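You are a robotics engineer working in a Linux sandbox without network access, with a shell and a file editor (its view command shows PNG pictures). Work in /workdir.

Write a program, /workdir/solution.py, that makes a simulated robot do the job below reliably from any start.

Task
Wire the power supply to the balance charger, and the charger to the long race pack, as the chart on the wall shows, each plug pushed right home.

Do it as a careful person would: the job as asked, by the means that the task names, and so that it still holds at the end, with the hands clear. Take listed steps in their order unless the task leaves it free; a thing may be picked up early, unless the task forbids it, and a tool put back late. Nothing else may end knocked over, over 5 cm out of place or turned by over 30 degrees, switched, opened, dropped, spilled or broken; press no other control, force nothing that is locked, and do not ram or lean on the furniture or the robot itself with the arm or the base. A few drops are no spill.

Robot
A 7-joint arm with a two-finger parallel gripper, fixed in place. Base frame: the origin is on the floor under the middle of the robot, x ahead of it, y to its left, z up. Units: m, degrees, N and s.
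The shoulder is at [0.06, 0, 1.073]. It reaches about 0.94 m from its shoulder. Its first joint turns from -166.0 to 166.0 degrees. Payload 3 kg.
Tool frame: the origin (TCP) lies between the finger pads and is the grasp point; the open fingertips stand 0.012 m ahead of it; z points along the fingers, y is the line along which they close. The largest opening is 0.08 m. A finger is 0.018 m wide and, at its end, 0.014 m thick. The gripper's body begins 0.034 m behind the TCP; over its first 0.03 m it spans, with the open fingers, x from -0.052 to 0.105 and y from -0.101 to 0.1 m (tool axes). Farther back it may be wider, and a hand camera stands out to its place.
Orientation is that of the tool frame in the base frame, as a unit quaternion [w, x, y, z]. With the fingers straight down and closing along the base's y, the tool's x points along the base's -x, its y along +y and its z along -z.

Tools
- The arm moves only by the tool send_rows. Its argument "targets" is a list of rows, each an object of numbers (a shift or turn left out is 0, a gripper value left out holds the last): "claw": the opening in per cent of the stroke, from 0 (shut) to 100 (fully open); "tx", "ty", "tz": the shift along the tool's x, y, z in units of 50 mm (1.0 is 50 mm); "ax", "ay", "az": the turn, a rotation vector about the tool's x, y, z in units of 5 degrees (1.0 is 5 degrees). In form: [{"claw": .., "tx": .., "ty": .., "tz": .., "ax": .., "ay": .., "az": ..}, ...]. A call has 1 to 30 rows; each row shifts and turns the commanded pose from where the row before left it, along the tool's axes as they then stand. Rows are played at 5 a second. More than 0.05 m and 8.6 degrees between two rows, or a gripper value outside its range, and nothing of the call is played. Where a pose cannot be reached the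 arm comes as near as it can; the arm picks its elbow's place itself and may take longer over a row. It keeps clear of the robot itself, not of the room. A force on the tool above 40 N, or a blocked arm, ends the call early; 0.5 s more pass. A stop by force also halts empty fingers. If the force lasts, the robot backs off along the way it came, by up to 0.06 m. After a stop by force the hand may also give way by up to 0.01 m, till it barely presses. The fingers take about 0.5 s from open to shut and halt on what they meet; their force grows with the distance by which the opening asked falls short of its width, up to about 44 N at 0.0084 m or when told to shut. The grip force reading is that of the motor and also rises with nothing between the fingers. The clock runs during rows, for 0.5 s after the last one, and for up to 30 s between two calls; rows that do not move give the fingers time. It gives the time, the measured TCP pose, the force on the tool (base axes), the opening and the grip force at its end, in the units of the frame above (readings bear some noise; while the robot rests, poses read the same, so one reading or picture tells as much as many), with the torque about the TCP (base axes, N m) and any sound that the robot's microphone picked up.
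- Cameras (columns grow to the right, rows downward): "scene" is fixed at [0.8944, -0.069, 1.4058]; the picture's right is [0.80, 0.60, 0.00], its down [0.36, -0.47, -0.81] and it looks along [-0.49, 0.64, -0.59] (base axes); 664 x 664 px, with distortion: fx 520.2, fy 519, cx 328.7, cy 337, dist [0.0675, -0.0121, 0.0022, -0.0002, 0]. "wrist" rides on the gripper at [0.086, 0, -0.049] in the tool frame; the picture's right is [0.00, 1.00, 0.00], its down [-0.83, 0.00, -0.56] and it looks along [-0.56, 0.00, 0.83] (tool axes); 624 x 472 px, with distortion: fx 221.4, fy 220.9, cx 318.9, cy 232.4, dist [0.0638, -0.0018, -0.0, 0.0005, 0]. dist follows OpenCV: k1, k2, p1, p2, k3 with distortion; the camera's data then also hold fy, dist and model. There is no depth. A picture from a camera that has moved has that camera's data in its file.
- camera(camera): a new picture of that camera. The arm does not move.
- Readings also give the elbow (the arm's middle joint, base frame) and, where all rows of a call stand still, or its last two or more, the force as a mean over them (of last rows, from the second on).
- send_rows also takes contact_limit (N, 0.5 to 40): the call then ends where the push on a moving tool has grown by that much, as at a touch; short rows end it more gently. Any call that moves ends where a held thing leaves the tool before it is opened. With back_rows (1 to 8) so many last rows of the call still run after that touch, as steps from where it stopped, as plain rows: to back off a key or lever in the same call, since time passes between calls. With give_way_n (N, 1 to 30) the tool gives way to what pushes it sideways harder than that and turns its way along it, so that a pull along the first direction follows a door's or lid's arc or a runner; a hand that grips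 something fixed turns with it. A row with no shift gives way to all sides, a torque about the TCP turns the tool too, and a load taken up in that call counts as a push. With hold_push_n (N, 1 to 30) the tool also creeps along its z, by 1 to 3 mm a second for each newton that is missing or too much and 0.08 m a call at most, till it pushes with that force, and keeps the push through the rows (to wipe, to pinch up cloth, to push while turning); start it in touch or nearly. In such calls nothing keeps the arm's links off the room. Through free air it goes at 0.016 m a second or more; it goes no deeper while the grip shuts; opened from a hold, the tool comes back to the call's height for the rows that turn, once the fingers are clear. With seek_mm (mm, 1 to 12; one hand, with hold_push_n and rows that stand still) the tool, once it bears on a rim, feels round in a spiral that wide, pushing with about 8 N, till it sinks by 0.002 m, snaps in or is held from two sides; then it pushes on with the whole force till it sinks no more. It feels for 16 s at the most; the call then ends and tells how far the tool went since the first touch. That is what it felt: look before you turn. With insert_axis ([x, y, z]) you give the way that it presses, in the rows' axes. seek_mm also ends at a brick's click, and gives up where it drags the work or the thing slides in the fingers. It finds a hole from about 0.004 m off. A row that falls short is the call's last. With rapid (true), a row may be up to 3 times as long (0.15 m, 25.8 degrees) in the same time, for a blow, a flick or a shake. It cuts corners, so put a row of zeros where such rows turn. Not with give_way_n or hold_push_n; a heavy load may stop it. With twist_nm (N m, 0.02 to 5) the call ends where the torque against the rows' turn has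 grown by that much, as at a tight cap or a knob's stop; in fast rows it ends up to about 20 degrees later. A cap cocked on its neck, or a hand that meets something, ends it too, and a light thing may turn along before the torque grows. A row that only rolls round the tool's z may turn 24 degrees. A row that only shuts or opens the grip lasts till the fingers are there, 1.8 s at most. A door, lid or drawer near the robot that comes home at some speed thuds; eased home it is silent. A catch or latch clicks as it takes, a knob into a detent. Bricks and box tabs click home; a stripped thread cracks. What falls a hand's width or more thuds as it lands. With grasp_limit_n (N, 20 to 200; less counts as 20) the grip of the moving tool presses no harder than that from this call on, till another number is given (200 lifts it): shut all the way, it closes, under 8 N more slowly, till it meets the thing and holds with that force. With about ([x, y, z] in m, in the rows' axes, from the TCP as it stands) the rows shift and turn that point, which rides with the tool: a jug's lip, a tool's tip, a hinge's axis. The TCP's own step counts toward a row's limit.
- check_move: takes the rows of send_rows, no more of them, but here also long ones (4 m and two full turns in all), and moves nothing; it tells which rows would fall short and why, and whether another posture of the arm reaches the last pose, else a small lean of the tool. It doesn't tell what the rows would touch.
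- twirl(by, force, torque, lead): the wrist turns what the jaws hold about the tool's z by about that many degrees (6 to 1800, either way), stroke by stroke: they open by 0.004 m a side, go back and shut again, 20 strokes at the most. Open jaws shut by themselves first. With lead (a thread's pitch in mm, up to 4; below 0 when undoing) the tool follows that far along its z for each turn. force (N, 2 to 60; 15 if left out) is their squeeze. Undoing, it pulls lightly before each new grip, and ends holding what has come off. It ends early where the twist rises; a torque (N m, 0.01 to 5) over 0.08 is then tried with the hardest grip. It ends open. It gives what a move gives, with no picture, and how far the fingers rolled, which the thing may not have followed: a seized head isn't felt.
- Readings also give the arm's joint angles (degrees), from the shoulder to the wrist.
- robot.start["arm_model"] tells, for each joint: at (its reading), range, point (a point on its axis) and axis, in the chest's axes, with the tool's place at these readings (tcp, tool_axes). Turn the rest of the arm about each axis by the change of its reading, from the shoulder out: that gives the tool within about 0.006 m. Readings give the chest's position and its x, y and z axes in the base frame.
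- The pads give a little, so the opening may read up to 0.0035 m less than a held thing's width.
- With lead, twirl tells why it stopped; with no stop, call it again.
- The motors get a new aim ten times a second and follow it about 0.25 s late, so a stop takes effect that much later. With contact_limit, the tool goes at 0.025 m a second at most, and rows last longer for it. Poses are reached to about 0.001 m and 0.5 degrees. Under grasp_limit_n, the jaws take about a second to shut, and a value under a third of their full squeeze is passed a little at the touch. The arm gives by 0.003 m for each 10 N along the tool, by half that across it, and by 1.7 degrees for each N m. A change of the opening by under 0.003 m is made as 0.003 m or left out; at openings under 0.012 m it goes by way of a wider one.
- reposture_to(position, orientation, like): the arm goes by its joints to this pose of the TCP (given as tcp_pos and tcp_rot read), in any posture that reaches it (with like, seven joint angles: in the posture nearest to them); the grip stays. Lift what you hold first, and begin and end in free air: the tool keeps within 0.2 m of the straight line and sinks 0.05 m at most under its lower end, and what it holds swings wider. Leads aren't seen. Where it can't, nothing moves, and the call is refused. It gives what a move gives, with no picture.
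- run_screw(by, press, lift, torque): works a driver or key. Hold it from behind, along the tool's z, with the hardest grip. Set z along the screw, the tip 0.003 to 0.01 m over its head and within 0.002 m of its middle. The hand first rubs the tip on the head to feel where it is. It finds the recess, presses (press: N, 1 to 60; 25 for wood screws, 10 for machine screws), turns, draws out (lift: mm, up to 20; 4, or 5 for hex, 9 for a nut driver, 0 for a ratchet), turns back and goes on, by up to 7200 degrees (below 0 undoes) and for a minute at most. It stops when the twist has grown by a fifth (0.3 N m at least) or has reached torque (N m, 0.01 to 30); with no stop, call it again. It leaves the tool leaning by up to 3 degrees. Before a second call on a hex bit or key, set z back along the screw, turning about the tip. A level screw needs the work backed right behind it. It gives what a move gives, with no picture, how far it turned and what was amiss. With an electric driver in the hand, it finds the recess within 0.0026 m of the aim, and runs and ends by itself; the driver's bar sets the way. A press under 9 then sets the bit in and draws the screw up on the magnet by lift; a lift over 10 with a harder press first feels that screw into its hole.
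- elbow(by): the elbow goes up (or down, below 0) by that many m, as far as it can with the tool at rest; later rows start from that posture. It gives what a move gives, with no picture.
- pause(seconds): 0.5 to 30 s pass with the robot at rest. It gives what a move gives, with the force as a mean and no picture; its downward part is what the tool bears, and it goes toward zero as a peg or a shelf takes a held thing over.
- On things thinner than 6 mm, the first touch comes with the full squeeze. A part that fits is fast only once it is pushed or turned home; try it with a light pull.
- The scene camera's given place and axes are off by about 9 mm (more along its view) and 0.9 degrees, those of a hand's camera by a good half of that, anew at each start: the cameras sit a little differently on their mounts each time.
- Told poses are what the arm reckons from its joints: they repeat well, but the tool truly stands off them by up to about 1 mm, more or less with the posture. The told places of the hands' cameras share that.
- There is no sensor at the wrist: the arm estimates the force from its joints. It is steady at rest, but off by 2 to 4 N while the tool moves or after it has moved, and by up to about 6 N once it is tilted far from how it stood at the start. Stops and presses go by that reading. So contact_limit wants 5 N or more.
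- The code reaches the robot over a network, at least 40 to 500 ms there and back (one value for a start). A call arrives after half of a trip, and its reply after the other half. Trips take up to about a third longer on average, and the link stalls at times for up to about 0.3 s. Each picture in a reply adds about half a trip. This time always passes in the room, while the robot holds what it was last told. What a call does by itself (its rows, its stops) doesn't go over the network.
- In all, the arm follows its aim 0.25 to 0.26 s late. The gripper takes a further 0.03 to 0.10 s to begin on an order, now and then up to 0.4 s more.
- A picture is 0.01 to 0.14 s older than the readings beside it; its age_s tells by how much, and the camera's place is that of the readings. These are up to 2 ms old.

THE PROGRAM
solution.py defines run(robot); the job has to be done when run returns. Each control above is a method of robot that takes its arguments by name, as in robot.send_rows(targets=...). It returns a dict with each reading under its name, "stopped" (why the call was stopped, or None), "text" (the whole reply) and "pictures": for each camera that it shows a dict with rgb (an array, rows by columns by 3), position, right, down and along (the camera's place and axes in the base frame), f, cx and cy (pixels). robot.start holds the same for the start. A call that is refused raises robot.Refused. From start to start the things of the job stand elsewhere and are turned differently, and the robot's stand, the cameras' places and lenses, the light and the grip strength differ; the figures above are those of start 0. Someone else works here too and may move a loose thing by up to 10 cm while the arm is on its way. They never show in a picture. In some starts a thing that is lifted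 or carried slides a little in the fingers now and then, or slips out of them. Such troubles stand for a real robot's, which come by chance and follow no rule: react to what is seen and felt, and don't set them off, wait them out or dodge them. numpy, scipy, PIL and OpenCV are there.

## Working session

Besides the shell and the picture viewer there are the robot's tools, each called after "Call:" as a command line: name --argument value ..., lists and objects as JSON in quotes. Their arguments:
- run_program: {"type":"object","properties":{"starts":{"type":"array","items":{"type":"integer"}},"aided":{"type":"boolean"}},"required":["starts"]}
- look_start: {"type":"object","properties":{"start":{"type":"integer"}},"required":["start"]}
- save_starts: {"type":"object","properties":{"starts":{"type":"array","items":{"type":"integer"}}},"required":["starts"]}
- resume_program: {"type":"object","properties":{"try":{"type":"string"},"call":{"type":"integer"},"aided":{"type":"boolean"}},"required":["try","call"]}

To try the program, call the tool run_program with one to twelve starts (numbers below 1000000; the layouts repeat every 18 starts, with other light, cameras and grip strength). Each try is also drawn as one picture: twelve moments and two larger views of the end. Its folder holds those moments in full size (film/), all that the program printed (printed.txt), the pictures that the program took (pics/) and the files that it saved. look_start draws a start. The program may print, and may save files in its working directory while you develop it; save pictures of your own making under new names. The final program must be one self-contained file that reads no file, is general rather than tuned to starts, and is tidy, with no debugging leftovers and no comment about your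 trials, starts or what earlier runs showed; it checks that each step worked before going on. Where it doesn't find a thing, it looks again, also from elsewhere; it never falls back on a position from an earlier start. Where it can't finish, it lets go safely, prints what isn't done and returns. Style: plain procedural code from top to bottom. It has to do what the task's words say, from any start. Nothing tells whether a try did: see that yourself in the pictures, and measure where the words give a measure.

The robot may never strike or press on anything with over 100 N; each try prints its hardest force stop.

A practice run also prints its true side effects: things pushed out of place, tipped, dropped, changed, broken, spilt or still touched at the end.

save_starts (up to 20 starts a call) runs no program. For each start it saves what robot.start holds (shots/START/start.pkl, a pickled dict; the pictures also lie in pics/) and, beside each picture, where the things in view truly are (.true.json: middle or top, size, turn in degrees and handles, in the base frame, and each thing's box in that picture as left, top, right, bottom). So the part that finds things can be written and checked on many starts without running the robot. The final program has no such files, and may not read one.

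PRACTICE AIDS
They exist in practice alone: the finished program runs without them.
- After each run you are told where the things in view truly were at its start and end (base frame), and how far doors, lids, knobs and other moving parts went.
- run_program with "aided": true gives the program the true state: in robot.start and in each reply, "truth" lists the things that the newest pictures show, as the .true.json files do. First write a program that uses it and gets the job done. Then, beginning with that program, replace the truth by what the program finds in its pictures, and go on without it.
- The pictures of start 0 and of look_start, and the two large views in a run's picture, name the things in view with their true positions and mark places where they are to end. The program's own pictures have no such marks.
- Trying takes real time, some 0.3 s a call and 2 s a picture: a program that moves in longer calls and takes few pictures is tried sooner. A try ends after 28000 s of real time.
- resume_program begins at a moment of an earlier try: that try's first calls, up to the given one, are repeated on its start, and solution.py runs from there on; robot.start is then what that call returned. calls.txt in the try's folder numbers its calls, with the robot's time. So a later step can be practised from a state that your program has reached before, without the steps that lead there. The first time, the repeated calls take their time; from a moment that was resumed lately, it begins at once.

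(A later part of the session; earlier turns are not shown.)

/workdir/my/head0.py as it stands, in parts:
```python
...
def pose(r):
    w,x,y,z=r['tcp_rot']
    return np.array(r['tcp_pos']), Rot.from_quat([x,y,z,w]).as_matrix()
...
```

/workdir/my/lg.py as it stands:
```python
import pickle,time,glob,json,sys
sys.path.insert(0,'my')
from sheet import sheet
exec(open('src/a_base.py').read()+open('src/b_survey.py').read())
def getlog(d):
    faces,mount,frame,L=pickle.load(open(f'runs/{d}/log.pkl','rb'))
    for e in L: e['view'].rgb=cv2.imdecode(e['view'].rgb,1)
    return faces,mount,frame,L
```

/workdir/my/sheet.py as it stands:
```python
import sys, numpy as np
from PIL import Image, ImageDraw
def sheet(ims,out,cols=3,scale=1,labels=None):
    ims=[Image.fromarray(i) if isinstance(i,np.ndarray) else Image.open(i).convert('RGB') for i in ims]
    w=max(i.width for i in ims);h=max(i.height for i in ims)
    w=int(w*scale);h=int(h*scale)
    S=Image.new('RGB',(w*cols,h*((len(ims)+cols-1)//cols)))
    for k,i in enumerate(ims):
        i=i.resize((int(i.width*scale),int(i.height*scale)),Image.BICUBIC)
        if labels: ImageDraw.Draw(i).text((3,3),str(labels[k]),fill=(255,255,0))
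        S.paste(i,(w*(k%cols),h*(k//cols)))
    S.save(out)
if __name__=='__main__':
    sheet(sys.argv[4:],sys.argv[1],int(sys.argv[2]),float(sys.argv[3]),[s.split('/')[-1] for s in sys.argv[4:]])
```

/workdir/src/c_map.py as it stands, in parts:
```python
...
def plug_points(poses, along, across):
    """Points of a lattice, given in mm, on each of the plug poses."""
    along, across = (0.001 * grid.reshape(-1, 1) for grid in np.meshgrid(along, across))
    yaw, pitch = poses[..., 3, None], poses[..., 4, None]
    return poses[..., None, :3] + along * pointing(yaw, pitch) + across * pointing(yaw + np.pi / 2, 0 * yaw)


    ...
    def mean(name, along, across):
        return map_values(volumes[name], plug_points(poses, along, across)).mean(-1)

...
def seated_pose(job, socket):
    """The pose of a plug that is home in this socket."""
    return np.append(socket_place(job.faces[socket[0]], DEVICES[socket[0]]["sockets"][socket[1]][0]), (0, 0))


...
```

View /workdir/my/z.png

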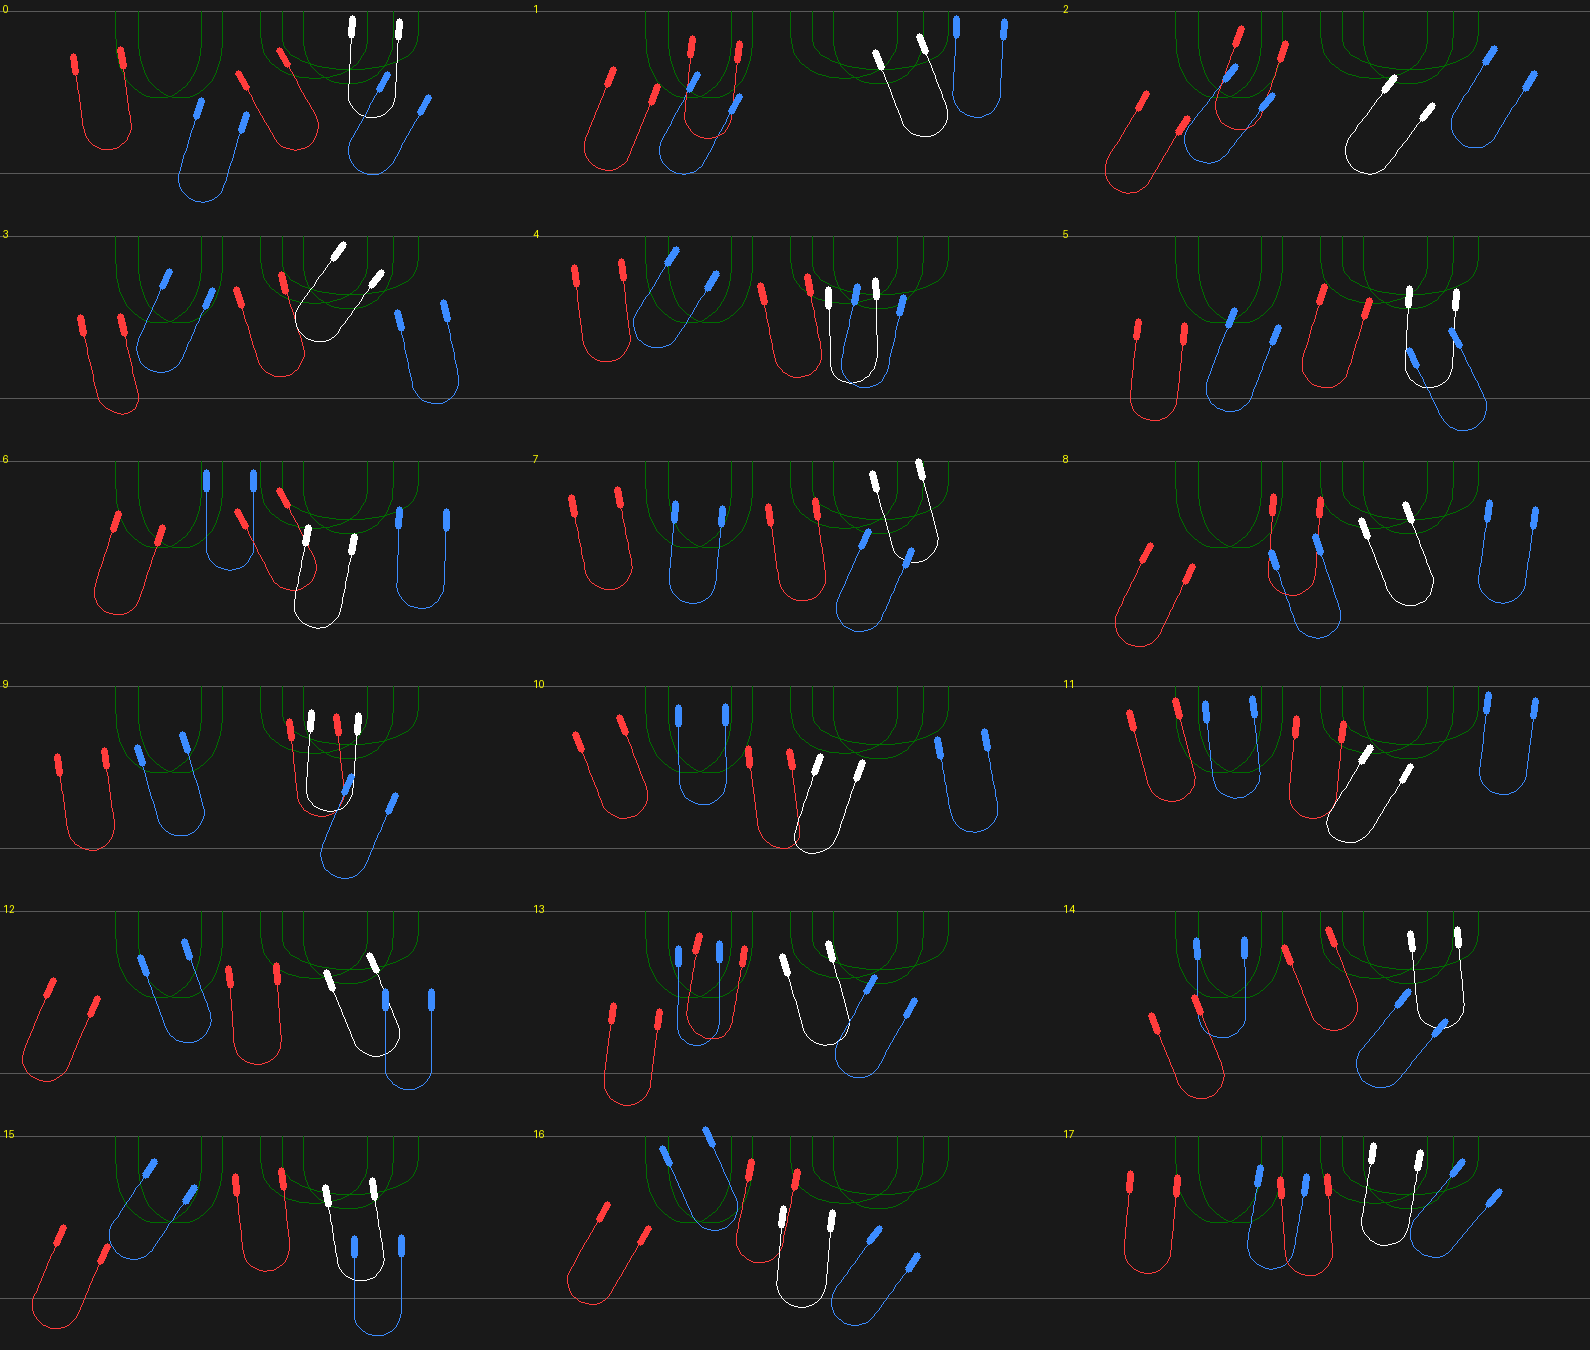

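```bash
cd /workdir && cat my/e1.py; echo ----; cat my/e2.py | head -50; echo ----; for r in 008_start4 009_start4 010_start4 011_start4 012_start15; do echo == $r; cut -c1-200 runs/$r/printed.txt | head -14; done; tail -5 runs/007_start0/calls.txt | cut -c1-250; grep -h -o "heard[^.]*" runs/007*/dev.txt | sort | uniq -c | sort -rn | head
```

```text
def run(robot):
    job=mkjob(robot); st(job,'start')
    p,R=job.aim
    for i in range(1,7):
        ok=move(job,p-i*0.004*heading(0),step=0.002); st(job,'%d'%i)
        job.aim=p-i*0.004*heading(0),R
----
def pick(job,t,tilt,h,lim):
    g=t[:3]-0.0105*heading(t[3]); g[2]=h; R=hand_axes(t[3],np.radians(tilt))
    move(job,np.append(g[:2],0.08),R,opening=0.02); move(job,g+0.02*UP); move(job,g,step=0.0025,contact_limit=6)
    send(job,[dict(claw=0.0),dict(tx=0.0),dict(tx=0.0)],grasp_limit_n=lim)
    return g,R
def run(robot):
    job=mkjob(robot); rg=np.random.default_rng(int(job.frame[0][0]*1e4))
    move(job,(-0.2,0.12,0.22),hand_axes(0))
    r=sorted(plugs(job,'red'),key=lambda t:-t[1])[:2]
    g,R=pick(job,r[1],8,0.0145,200)
    R0=hand_axes(0)
    travel(job,[(np.append(g[:2],0.074),R),(np.array([-0.06,0,0.074]),R0),(np.array([-0.04,0,0.051]),R0)])
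    P('first',push_home(job)); let_go(job,0.018)
    move(job,(-0.15,0.17,0.2)); at=r[0][:3]
    C=[(8,0.0145,200),(8,0.0135,200),(0,0.014,200),(0,0.0128,200),(8,0.0145,20),(0,0.0135,20)]
    for i in range(36):
        tilt,h,lim=C[i%6]
        t=near(job,at,'red')
        if t[2]>0.012 or t[0]>-0.05: P('lost',t); break
        g,R=pick(job,t,tilt,h,lim); o=[inhand(job)]; z=tool_pose(job)[0][2]
        move(job,np.append(g[:2],0.074)); o.append(inhand(job))
        R0=hand_axes(0,np.radians(tilt))
        travel(job,[(np.array([-0.07,0.153,0.074]),R0),(np.array([-0.055,0.153,0.055]),R0)]); o.append(inhand(job))
        robot.pause(seconds=3); send(job,[dict(tx=0.0)]); o.append(inhand(job))
        at=np.array([rg.uniform(-0.16,-0.11),rg.uniform(0.17,0.23),0.017]); R=hand_axes(rg.uniform(-0.3,1.3),np.radians(tilt))
        travel(job,[(np.append(at[:2],0.06),R),(at+0.01*UP,R)]); move(job,at,step=0.003,contact_limit=8)
        P(tilt,h*1000,lim,'z%.1f y%3.0f p%d |'%(z*1000,np.degrees(t[3]),t[4]),' |'.join(o))
        set_opening(job,0.02); move(job,np.append(at[:2],0.1))
----
== 008_start4
start t208 [-24.6 -38.5  45.8] tilt4.9 w9.9 F [-2. -2. -0.] M [ 0.09 -0.09 -0.07] plug [-14. -39.  42.] t94  it sank and bears again, or is held from two sides;  
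time_s: 208.3
tcp_pos: [0.5666, 0.2646, 0.7952]
tcp_rot: [0.043, 0.001, 0.999, -0.006]
force: [-2.2, -2.0, -0.5]
mean force: [-10.79, -1.61, 0.81]
moment: [0.09, -0.09, -0.07]
grip_width: 0.0099
grip_force: 36.0
joint angles: [39.9, 30.4, -11.0, 124.5, 6.7, 21.8, 24.5]
elbow: [0.2468, 0.1347, 1.3041]
joints allow a turn about the tool's z of: [130.0, -280.0]
the tool went since the first touch: [0.0091, -0.0008, -0.0047]
chest position: [0.0, -0.0002, 1.0729]
== 009_start4
start t208 [-24.6 -38.5  45.8] tilt4.9 w9.9 F [-2. -2. -0.] M [ 0.09 -0.09 -0.07] plug [-14. -39.  42.] t94  it sank and bears again, or is held from two sides;  
open t210 [-24.7 -38.4  45.7] tilt4.9 w13.9 F [-1. -1. -1.] M [ 0.09 -0.1  -0.05] plug [-14. -39.  42.] t93  
moved t212 [-23.7 -38.5  50.3] tilt8.1 w13.9 F [-1. -2. -0.] M [ 0.13 -0.17 -0.06] plug [-14. -39.  42.] t93  
shut t213 [-23.8 -38.5  50. ] tilt8.1 w9.9 F [-2. -2. -0.] M [ 0.17 -0.18 -0.06] plug [-14. -39.  42.] t93  
push t216 [-21.7 -38.5  50.6] tilt7.3 w9.9 F [-27.  -6.   6.] M [ 0.07 -0.11 -0.17] plug [-12. -39.  42.] t92  
== 010_start4
start t208 [-24.6 -38.5  45.8] tilt4.9 w9.9 F [-2. -2. -0.] M [ 0.09 -0.09 -0.07] plug [-14. -39.  42.] t94  it sank and bears again, or is held from two sides;  
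1 t210 [-24.6 -38.4  45.8] tilt4.9 w9.9 F [-6. -3.  1.] M [ 0.09 -0.16 -0.1 ] plug [-14. -39.  42.] t94  
2 t211 [-24.6 -38.4  45.8] tilt4.9 w9.9 F [-8. -2.  1.] M [ 0.08 -0.15 -0.13] plug [-14. -39.  42.] t94  
3 t212 [-24.6 -38.4  45.8] tilt4.8 w9.9 F [-12.  -3.   2.] M [ 0.09 -0.19 -0.13] plug [-14. -39.  42.] t94  
4 t214 [-24.6 -38.4  45.8] tilt4.8 w9.9 F [-14.  -3.   3.] M [ 0.1  -0.2  -0.15] plug [-14. -39.  42.] t94  
5 t215 [-24.6 -38.4  45.9] tilt4.7 w9.9 F [-18.  -4.   4.] M [ 0.1  -0.19 -0.16] plug [-14. -39.  42.] t94  
6 t216 [-24.6 -38.4  45.9] tilt4.7 w9.9 F [-18.  -4.   4.] M [ 0.08 -0.18 -0.15] plug [-14. -39.  42.] t94  
7 t217 [-24.6 -38.4  45.8] tilt4.7 w9.9 F [-23.  -5.   7.] M [ 0.07 -0.24 -0.18] plug [-14. -39.  42.] t94  
8 t219 [-24.6 -38.4  45.9] tilt4.6 w9.9 F [-24.  -4.   6.] M [ 0.08 -0.24 -0.2 ] plug [-14. -39.  42.] t93  
9 t220 [-24.5 -38.3  45.8] tilt4.6 w9.9 F [-29.  -6.   9.] M [ 0.07 -0.27 -0.2 ] plug [-14. -39.  42.] t94  
10 t221 [-24.2 -38.4  45.9] tilt4.5 w9.9 F [-29.  -5.   8.] M [ 0.06 -0.16 -0.23] plug [-14. -39.  42.] t94  
11 t222 [-24.2 -38.4  45.8] tilt4.5 w9.9 F [-31.  -5.  10.] M [ 0.04 -0.19 -0.23] plug [-14. -39.  42.] t94  
== 011_start4
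start t208 [-24.6 -38.5  45.8] tilt4.9 w9.9 F [-2. -2. -0.] M [ 0.09 -0.09 -0.07] plug [-14. -39.  42.] t94  it sank and bears again, or is held from two sides;  
turned t210 [-24.4 -38.7  47.1] tilt1.9 w9.9 F [-2. -2.  1.] M [ 0.29 -0.07 -0.08] plug [-14. -39.  43.] t91  
push t213 [-17.4 -38.4  47.7] tilt1.3 w9.9 F [-29.  -6.   8.] M [ 0.13 -0.31 -0.17] plug [ -7. -39.  43.] t90  heard: snap
push t216 [-17.4 -38.4  47.6] tilt1.3 w9.9 F [-29.  -6.   8.] M [ 0.16 -0.29 -0.16] plug [ -7. -39.  43.] t90  
== 012_start15
start t224 [-24.9 153.6  46.5] tilt4.2 w9.9 F [-3.  2. -1.] M [-0.13 -0.09  0.  ] plug [-16. 154.  41.] t94  it sank and bears again, or is held from two sides;  
['the tool went since the first touch: [0.0064, 0.0071, -0.0023]', 'stopped in row 3: it sank and bears again, or is held from two sides; the commanded pose is now the measured one'] ['stopped', 'text
2 0 t226 [-22.8 154.1  47.2] tilt1.6 w9.9 F [-29. -11.   6.] M [-0.13  0.04 -0.24] plug [-13. 154.  41.] t93  
2 0 t229 [-17.8 153.8  47.4] tilt0.7 w9.9 F [-18.  -4.   3.] M [-1.22 -0.54 -1.03] plug [ -9. 154.  41.] t92  heard: snap
413 928.8 s camera
414 930.5 s send_rows
415 930.7 s camera
416 932.6 s send_rows
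417 932.8 s camera
      2 heard: pop
```

```bash
cd /workdir && for s in 0 4 7 11 13 15; do echo == $s; grep -E "DRAG|PLUG|MAP" runs/007_start$s/dev.txt | cut -c1-90 | awk '/^MAP/{printf "\n%s ",$2; next}{printf "%s",$0}' | grep -E "DRAG True" | head -8; done
```

```text
== 0
10   DRAG True white -23,-358,6,-4,0 at -128,-347,13,-8 to -217,-334,13 room8.8 merit5.7
12   DRAG True white -51,-273,6,0,0 at -137,-279,13,15 to -224,-301,13 room5.3 merit6.3
== 4
== 7
10   DRAG True black -173,-198,6,67,0 at -197,-271,13,81 to -211,-360,13 room11.1 merit4.3
11   DRAG True black -201,-282,6,85,0 at -205,-332,13,-95 to -210,-401,13 room8.2 merit5.3
12   DRAG True black -208,-350,6,92,0 at -206,-402,13,-80 to -194,-471,13 room9.9 merit5.1
13   DRAG True black -205,-418,6,107,0 at -191,-466,13,-69 to -180,-494,13 room7.1 merit-7.9
14   DRAG True black -200,-446,6,117,0 at -65,-517,13,-91 to -77,-490,13 room6.2 merit-19.0
15   DRAG True black -199,-450,6,135,0 at -164,-486,13,-60 to -135,-489,13 room6.8 merit-12.2
16   DRAG True black -163,-444,6,122,0 at -132,-493,13,-68 to -103,-499,13 room12.0 merit-11.
17   DRAG True black -134,-443,6,115,0 at -105,-499,13,-73 to -75,-498,13 room9.2 merit-16.3
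== 11
== 13
10   DRAG True red -50,-72,6,-2,0 at -120,-64,13,-16 to -187,-45,13 room7.4 merit7.5
== 15
```

```bash
cd /workdir && cp -r src my/src_old && cat > my/slide.py <<'EOF'
def lead_nodes(lead):
    first, last = (plug_points(end.pose, [0, -18, -36], [0]) for end in lead.ends)
    return np.vstack([first, respaced(lead.cable, 19)[1:-1], last[::-1]])[:, :2]
def respaced(line, count):
    size = line.shape[-2]
    return np.maximum(1 - abs(np.linspace(0, size - 1, count)[:, None] - np.arange(size)), 0) @ line
def slide(lead, at, shifts, steps=16, hold=1e3):
    states = [np.repeat(lead_nodes(lead)[None], len(shifts), 0)]
    lengths = np.linalg.norm(np.diff(states[0], axis=1), axis=2)
    links, bends = np.diff(np.eye(23), axis=0), np.diff(np.eye(23), 2, axis=0)
    friction, stiffness = np.ones(23), np.full(21, KB)
    friction[:3], friction[-3:] = (1e4 if end.socket else WP for end in lead.ends)
    friction[at], stiffness[[0, -1]] = 1e5, 1e3
    held = links[at - 1] + links[at]
    drag = np.kron(np.diag(friction) + bends.T * stiffness @ bends + hold * np.outer(held, held), np.eye(2))
    for _ in range(steps):
        runs = np.diff(states[-1], axis=1)
        now = np.linalg.norm(runs, axis=2)
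        stretch = (links[:, :, None] * (runs / now[..., None])[:, :, None]).reshape(len(shifts), 22, 46)
        load = 2e3 * ((lengths - now)[:, None] @ stretch)[:, 0]
        load[:, 2 * at:2 * at + 2] += 1e5 * shifts / steps
        motion = np.linalg.solve(drag + 2e3 * stretch.transpose(0, 2, 1) @ stretch, load[..., None])
        states.append(states[-1] + motion.reshape(-1, 23, 2))
    return np.array(states[1:])
EOF
cat > my/t_slide.py <<'EOF'
import re,os
exec(open('my/lg.py').read()+open('src/c_map.py').read()+open('my/slide.py').read())
if not os.path.exists('my/moves.pkl'):
    C=[]
    for s in (0,4,7,11,13,15):
        faces,mount,frame,L=pickle.load(open(f'runs/007_start{s}/log.pkl','rb')); job=SimpleNamespace(faces=faces)
        M={int(e['tag'][:-3]):e['leads'] for e in L if 'leads' in e}; n=0
        for ln in open(f'runs/007_start{s}/dev.txt'):
            if ln.startswith('MAP'): n=int(ln.split()[1])
            if n+1 not in M: continue
            m=re.match(r'  DRAG True (\w+) \S+ at (\S+) to (\S+)',ln)
            if m:
                a,g=(np.array(eval(m[k]))[:2]/1000 for k in (2,3)); l=min((l for l in M[n] if l.colour==m[1]),key=lambda l:np.linalg.norm(lead_nodes(l)-a,axis=1).min())
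                at=np.linalg.norm(lead_nodes(l)-a,axis=1).argmin(); l2=min((l for l in M[n+1] if l.colour==m[1]),key=lambda l:np.linalg.norm(lead_nodes(l)-g,axis=1).min())
                C.append(('drag',l,at,g-a,l2))
            m=re.match(r'  grip (\w+) (\S+) skew',ln)
            if m: last=np.array(eval(m[2]))[:2]/1000
            m=re.match(r'  PLUG True (.*)',ln)
            if m:
                sk=eval(m[1]); l,i=min(((l,i) for l in M[n] for i in (0,1)),key=lambda t:np.linalg.norm(t[0].ends[t[1]].pose[:2]-last))
                l2=[l for l in M[n+1] if sk in [e.socket for e in l.ends]]
                if not l.ends[1-i].socket and l2:
                    at=(1,21)[i]; C.append(('plug',l,at,seated_pose(job,sk)[:2]-(0.018,0)-lead_nodes(l)[at],l2[0]))
    pickle.dump(C,open('my/moves.pkl','wb'))
C=pickle.load(open('my/moves.pkl','rb'))
def run1(c):
    k,l,at,sh,l2=c; P=slide(l,at,sh[None],hold=1e3)[-1,0]; T=lead_nodes(l2)
    T=min((T,T[::-1]),key=lambda T:np.linalg.norm(T-P,axis=1).mean()); return lead_nodes(l),P,T
for KB in (0.3,3,30,150):
  o=[]
  for WP in (1,4,15,50):
    e={'plug':[],'drag':[]}
    for c in C:
        B,P,T=run1(c); d=np.linalg.norm(T-P,axis=1); e[c[0]].append((d.mean(),max(d[1],d[21])))
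    o.append('%3d: %s %s'%(WP,(np.mean(e['plug'],0)*1000).round(),(np.mean(e['drag'],0)*1000).round()))
  print(KB,' | '.join(o))
KB,WP=eval(sys.argv[1]); ims=[]
for c in C:
    im=np.zeros((130,190,3),np.uint8)+20; R=run1(c); y0=R[0][:,1].mean()/2+R[2][:,1].mean()/2
    for X,col in zip(R,((110,110,110),(255,255,0),(0,255,0))):
        p=np.column_stack([95-(X[:,1]-y0)*380,4-X[:,0]*380]).astype(int); cv2.polylines(im,[p],False,col); cv2.line(im,p[0],p[2],col,3); cv2.line(im,p[-1],p[-3],col,3)
    ims.append(im)
sheet(ims,'my/z.png',7,1.1,[c[0] for c in C])
EOF
python3 my/t_slide.py 3,15
```

```text
0.3   1: [38. 17.] [16. 13.] |   4: [38. 15.] [16. 13.] |  15: [38. 15.] [16. 14.] |  50: [39. 15.] [17. 16.]
3   1: [31. 14.] [14. 13.] |   4: [31. 14.] [15. 13.] |  15: [31. 14.] [15. 13.] |  50: [32. 14.] [15. 14.]
30   1: [28. 19.] [11. 12.] |   4: [27. 13.] [12. 12.] |  15: [27. 12.] [12. 13.] |  50: [29. 13.] [12. 13.]
150   1: [27. 33.] [ 9. 11.] |   4: [23. 24.] [ 9. 11.] |  15: [21. 14.] [10. 12.] |  50: [23. 12.] [10. 12.]
```

View /workdir/my/z.png

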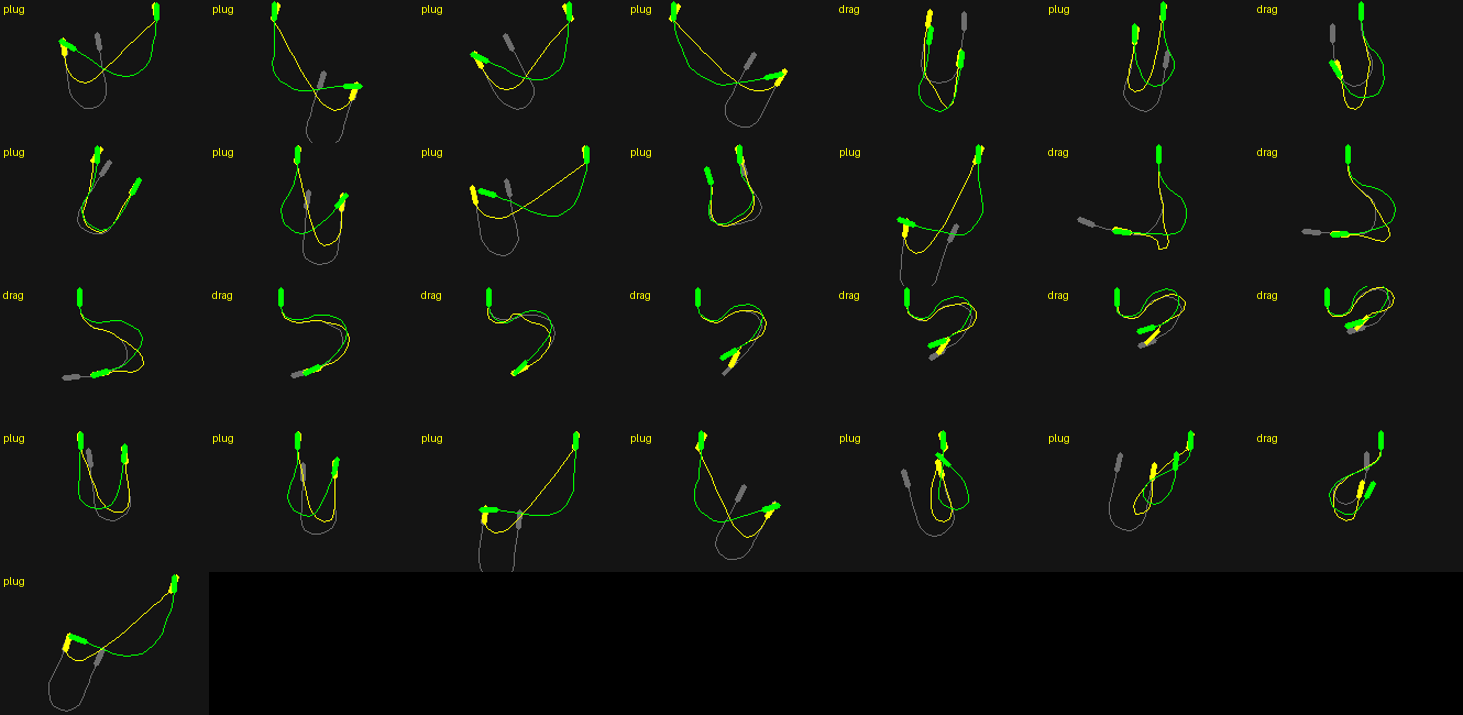

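```bash
cd /workdir && cat > my/slide.py <<'EOF'
def lead_nodes(lead):
    first, last = (plug_points(end.pose, [0, -18, -36], [0]) for end in lead.ends)
    return np.vstack([first, respaced(lead.cable, 19)[1:-1], last[::-1]])[:, :2]
def respaced(line, count):
    size = line.shape[-2]
    return np.maximum(1 - abs(np.linspace(0, size - 1, count)[:, None] - np.arange(size)), 0) @ line
def slide(lead, at, shifts, steps=16, turn=0):
    states = [np.repeat(lead_nodes(lead)[None], len(shifts), 0)]
    lengths = np.linalg.norm(np.diff(states[0], axis=1), axis=2)
    links, bends = np.diff(np.eye(23), axis=0), np.diff(np.eye(23), 2, axis=0)
    friction, stiffness = np.ones(23), np.full(21, KB*1.)
    friction[:3], friction[-3:] = ((1e5,1e5,1e5) if end.socket else (WR,WP,WR) for end in lead.ends)
    friction[at], stiffness[[0, -1]] = 1e6, 1e4
    held = links[at - 1] + links[at]
    spring=np.kron(bends.T * stiffness @ bends,np.eye(2))
    drag = np.kron(np.diag(friction) + 1e4 * np.outer(held, held), np.eye(2))+spring
    for _ in range(steps):
        runs = np.diff(states[-1], axis=1)
        now = np.linalg.norm(runs, axis=2)
        stretch = (links[:, :, None] * (runs / now[..., None])[:, :, None]).reshape(len(shifts), 22, 46)
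        load = 2e4 * ((lengths - now)[:, None] @ stretch)[:, 0] - KE*states[-1].reshape(-1,46)@spring
        load[:, 2 * at:2 * at + 2] += 1e6 * shifts / steps
        if np.any(turn): load+=1e4*np.kron(held,turn)/steps
        motion = np.linalg.solve(drag + 2e4 * stretch.transpose(0, 2, 1) @ stretch, load[..., None])
        states.append(states[-1] + motion.reshape(-1, 23, 2))
    return np.array(states[1:])
EOF
python3 - <<'EOF'
s=open('my/t_slide.py').read()
a=s.index('def run1'); b=s.index('KB,WP=eval')
s=s[:a]+'''def run1(c):
    k,l,at,sh,l2=c; N=lead_nodes(l); turn=0
    if k=='plug': turn=np.array([-0.036 if at==1 else 0.036,0])-(N[at+1]-N[at-1])
    P=slide(l,at,sh[None],turn=turn)[-1,0]; T=lead_nodes(l2)
    T=min((T,T[::-1]),key=lambda T:np.linalg.norm(T-P,axis=1).mean()); return N,P,T
import itertools
O=[]
for KB,KE,WP,WR in itertools.product((30,100,300,1000),(0,0.03,0.1,0.3),(10,40,150),(1,10)):
    e={'plug':[],'drag':[]}
    for c in C:
        B,P,T=run1(c); d=np.linalg.norm(T-P,axis=1); e[c[0]].append((d.mean(),max(d[0],d[22])))
    O.append((np.r_[np.mean(e['plug'],0),np.mean(e['drag'],0)]*1000,(KB,KE,WP,WR)))
for o in sorted(O,key=lambda o:o[0].sum())[:8]: print(o[0].round(),o[1])
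KB,KE,WP,WR=min(O,key=lambda o:o[0].sum())[1]; ims=[]
'''+s[s.index('\n',b)+1:]
open('my/t_slide.py','w').write(s)
EOF
python3 my/t_slide.py
```

```text
[12. 16.  9. 15.] (1000, 0, 150, 10)
[12. 17.  9. 14.] (1000, 0, 150, 1)
[13. 16. 10. 14.] (1000, 0.03, 150, 10)
[14. 17. 10. 14.] (1000, 0.03, 150, 1)
[15. 13. 10. 16.] (300, 0, 150, 10)
[15. 14. 10. 16.] (300, 0, 150, 1)
[16. 13. 11. 16.] (300, 0.03, 150, 10)
[16. 14. 10. 16.] (300, 0.03, 150, 1)
```

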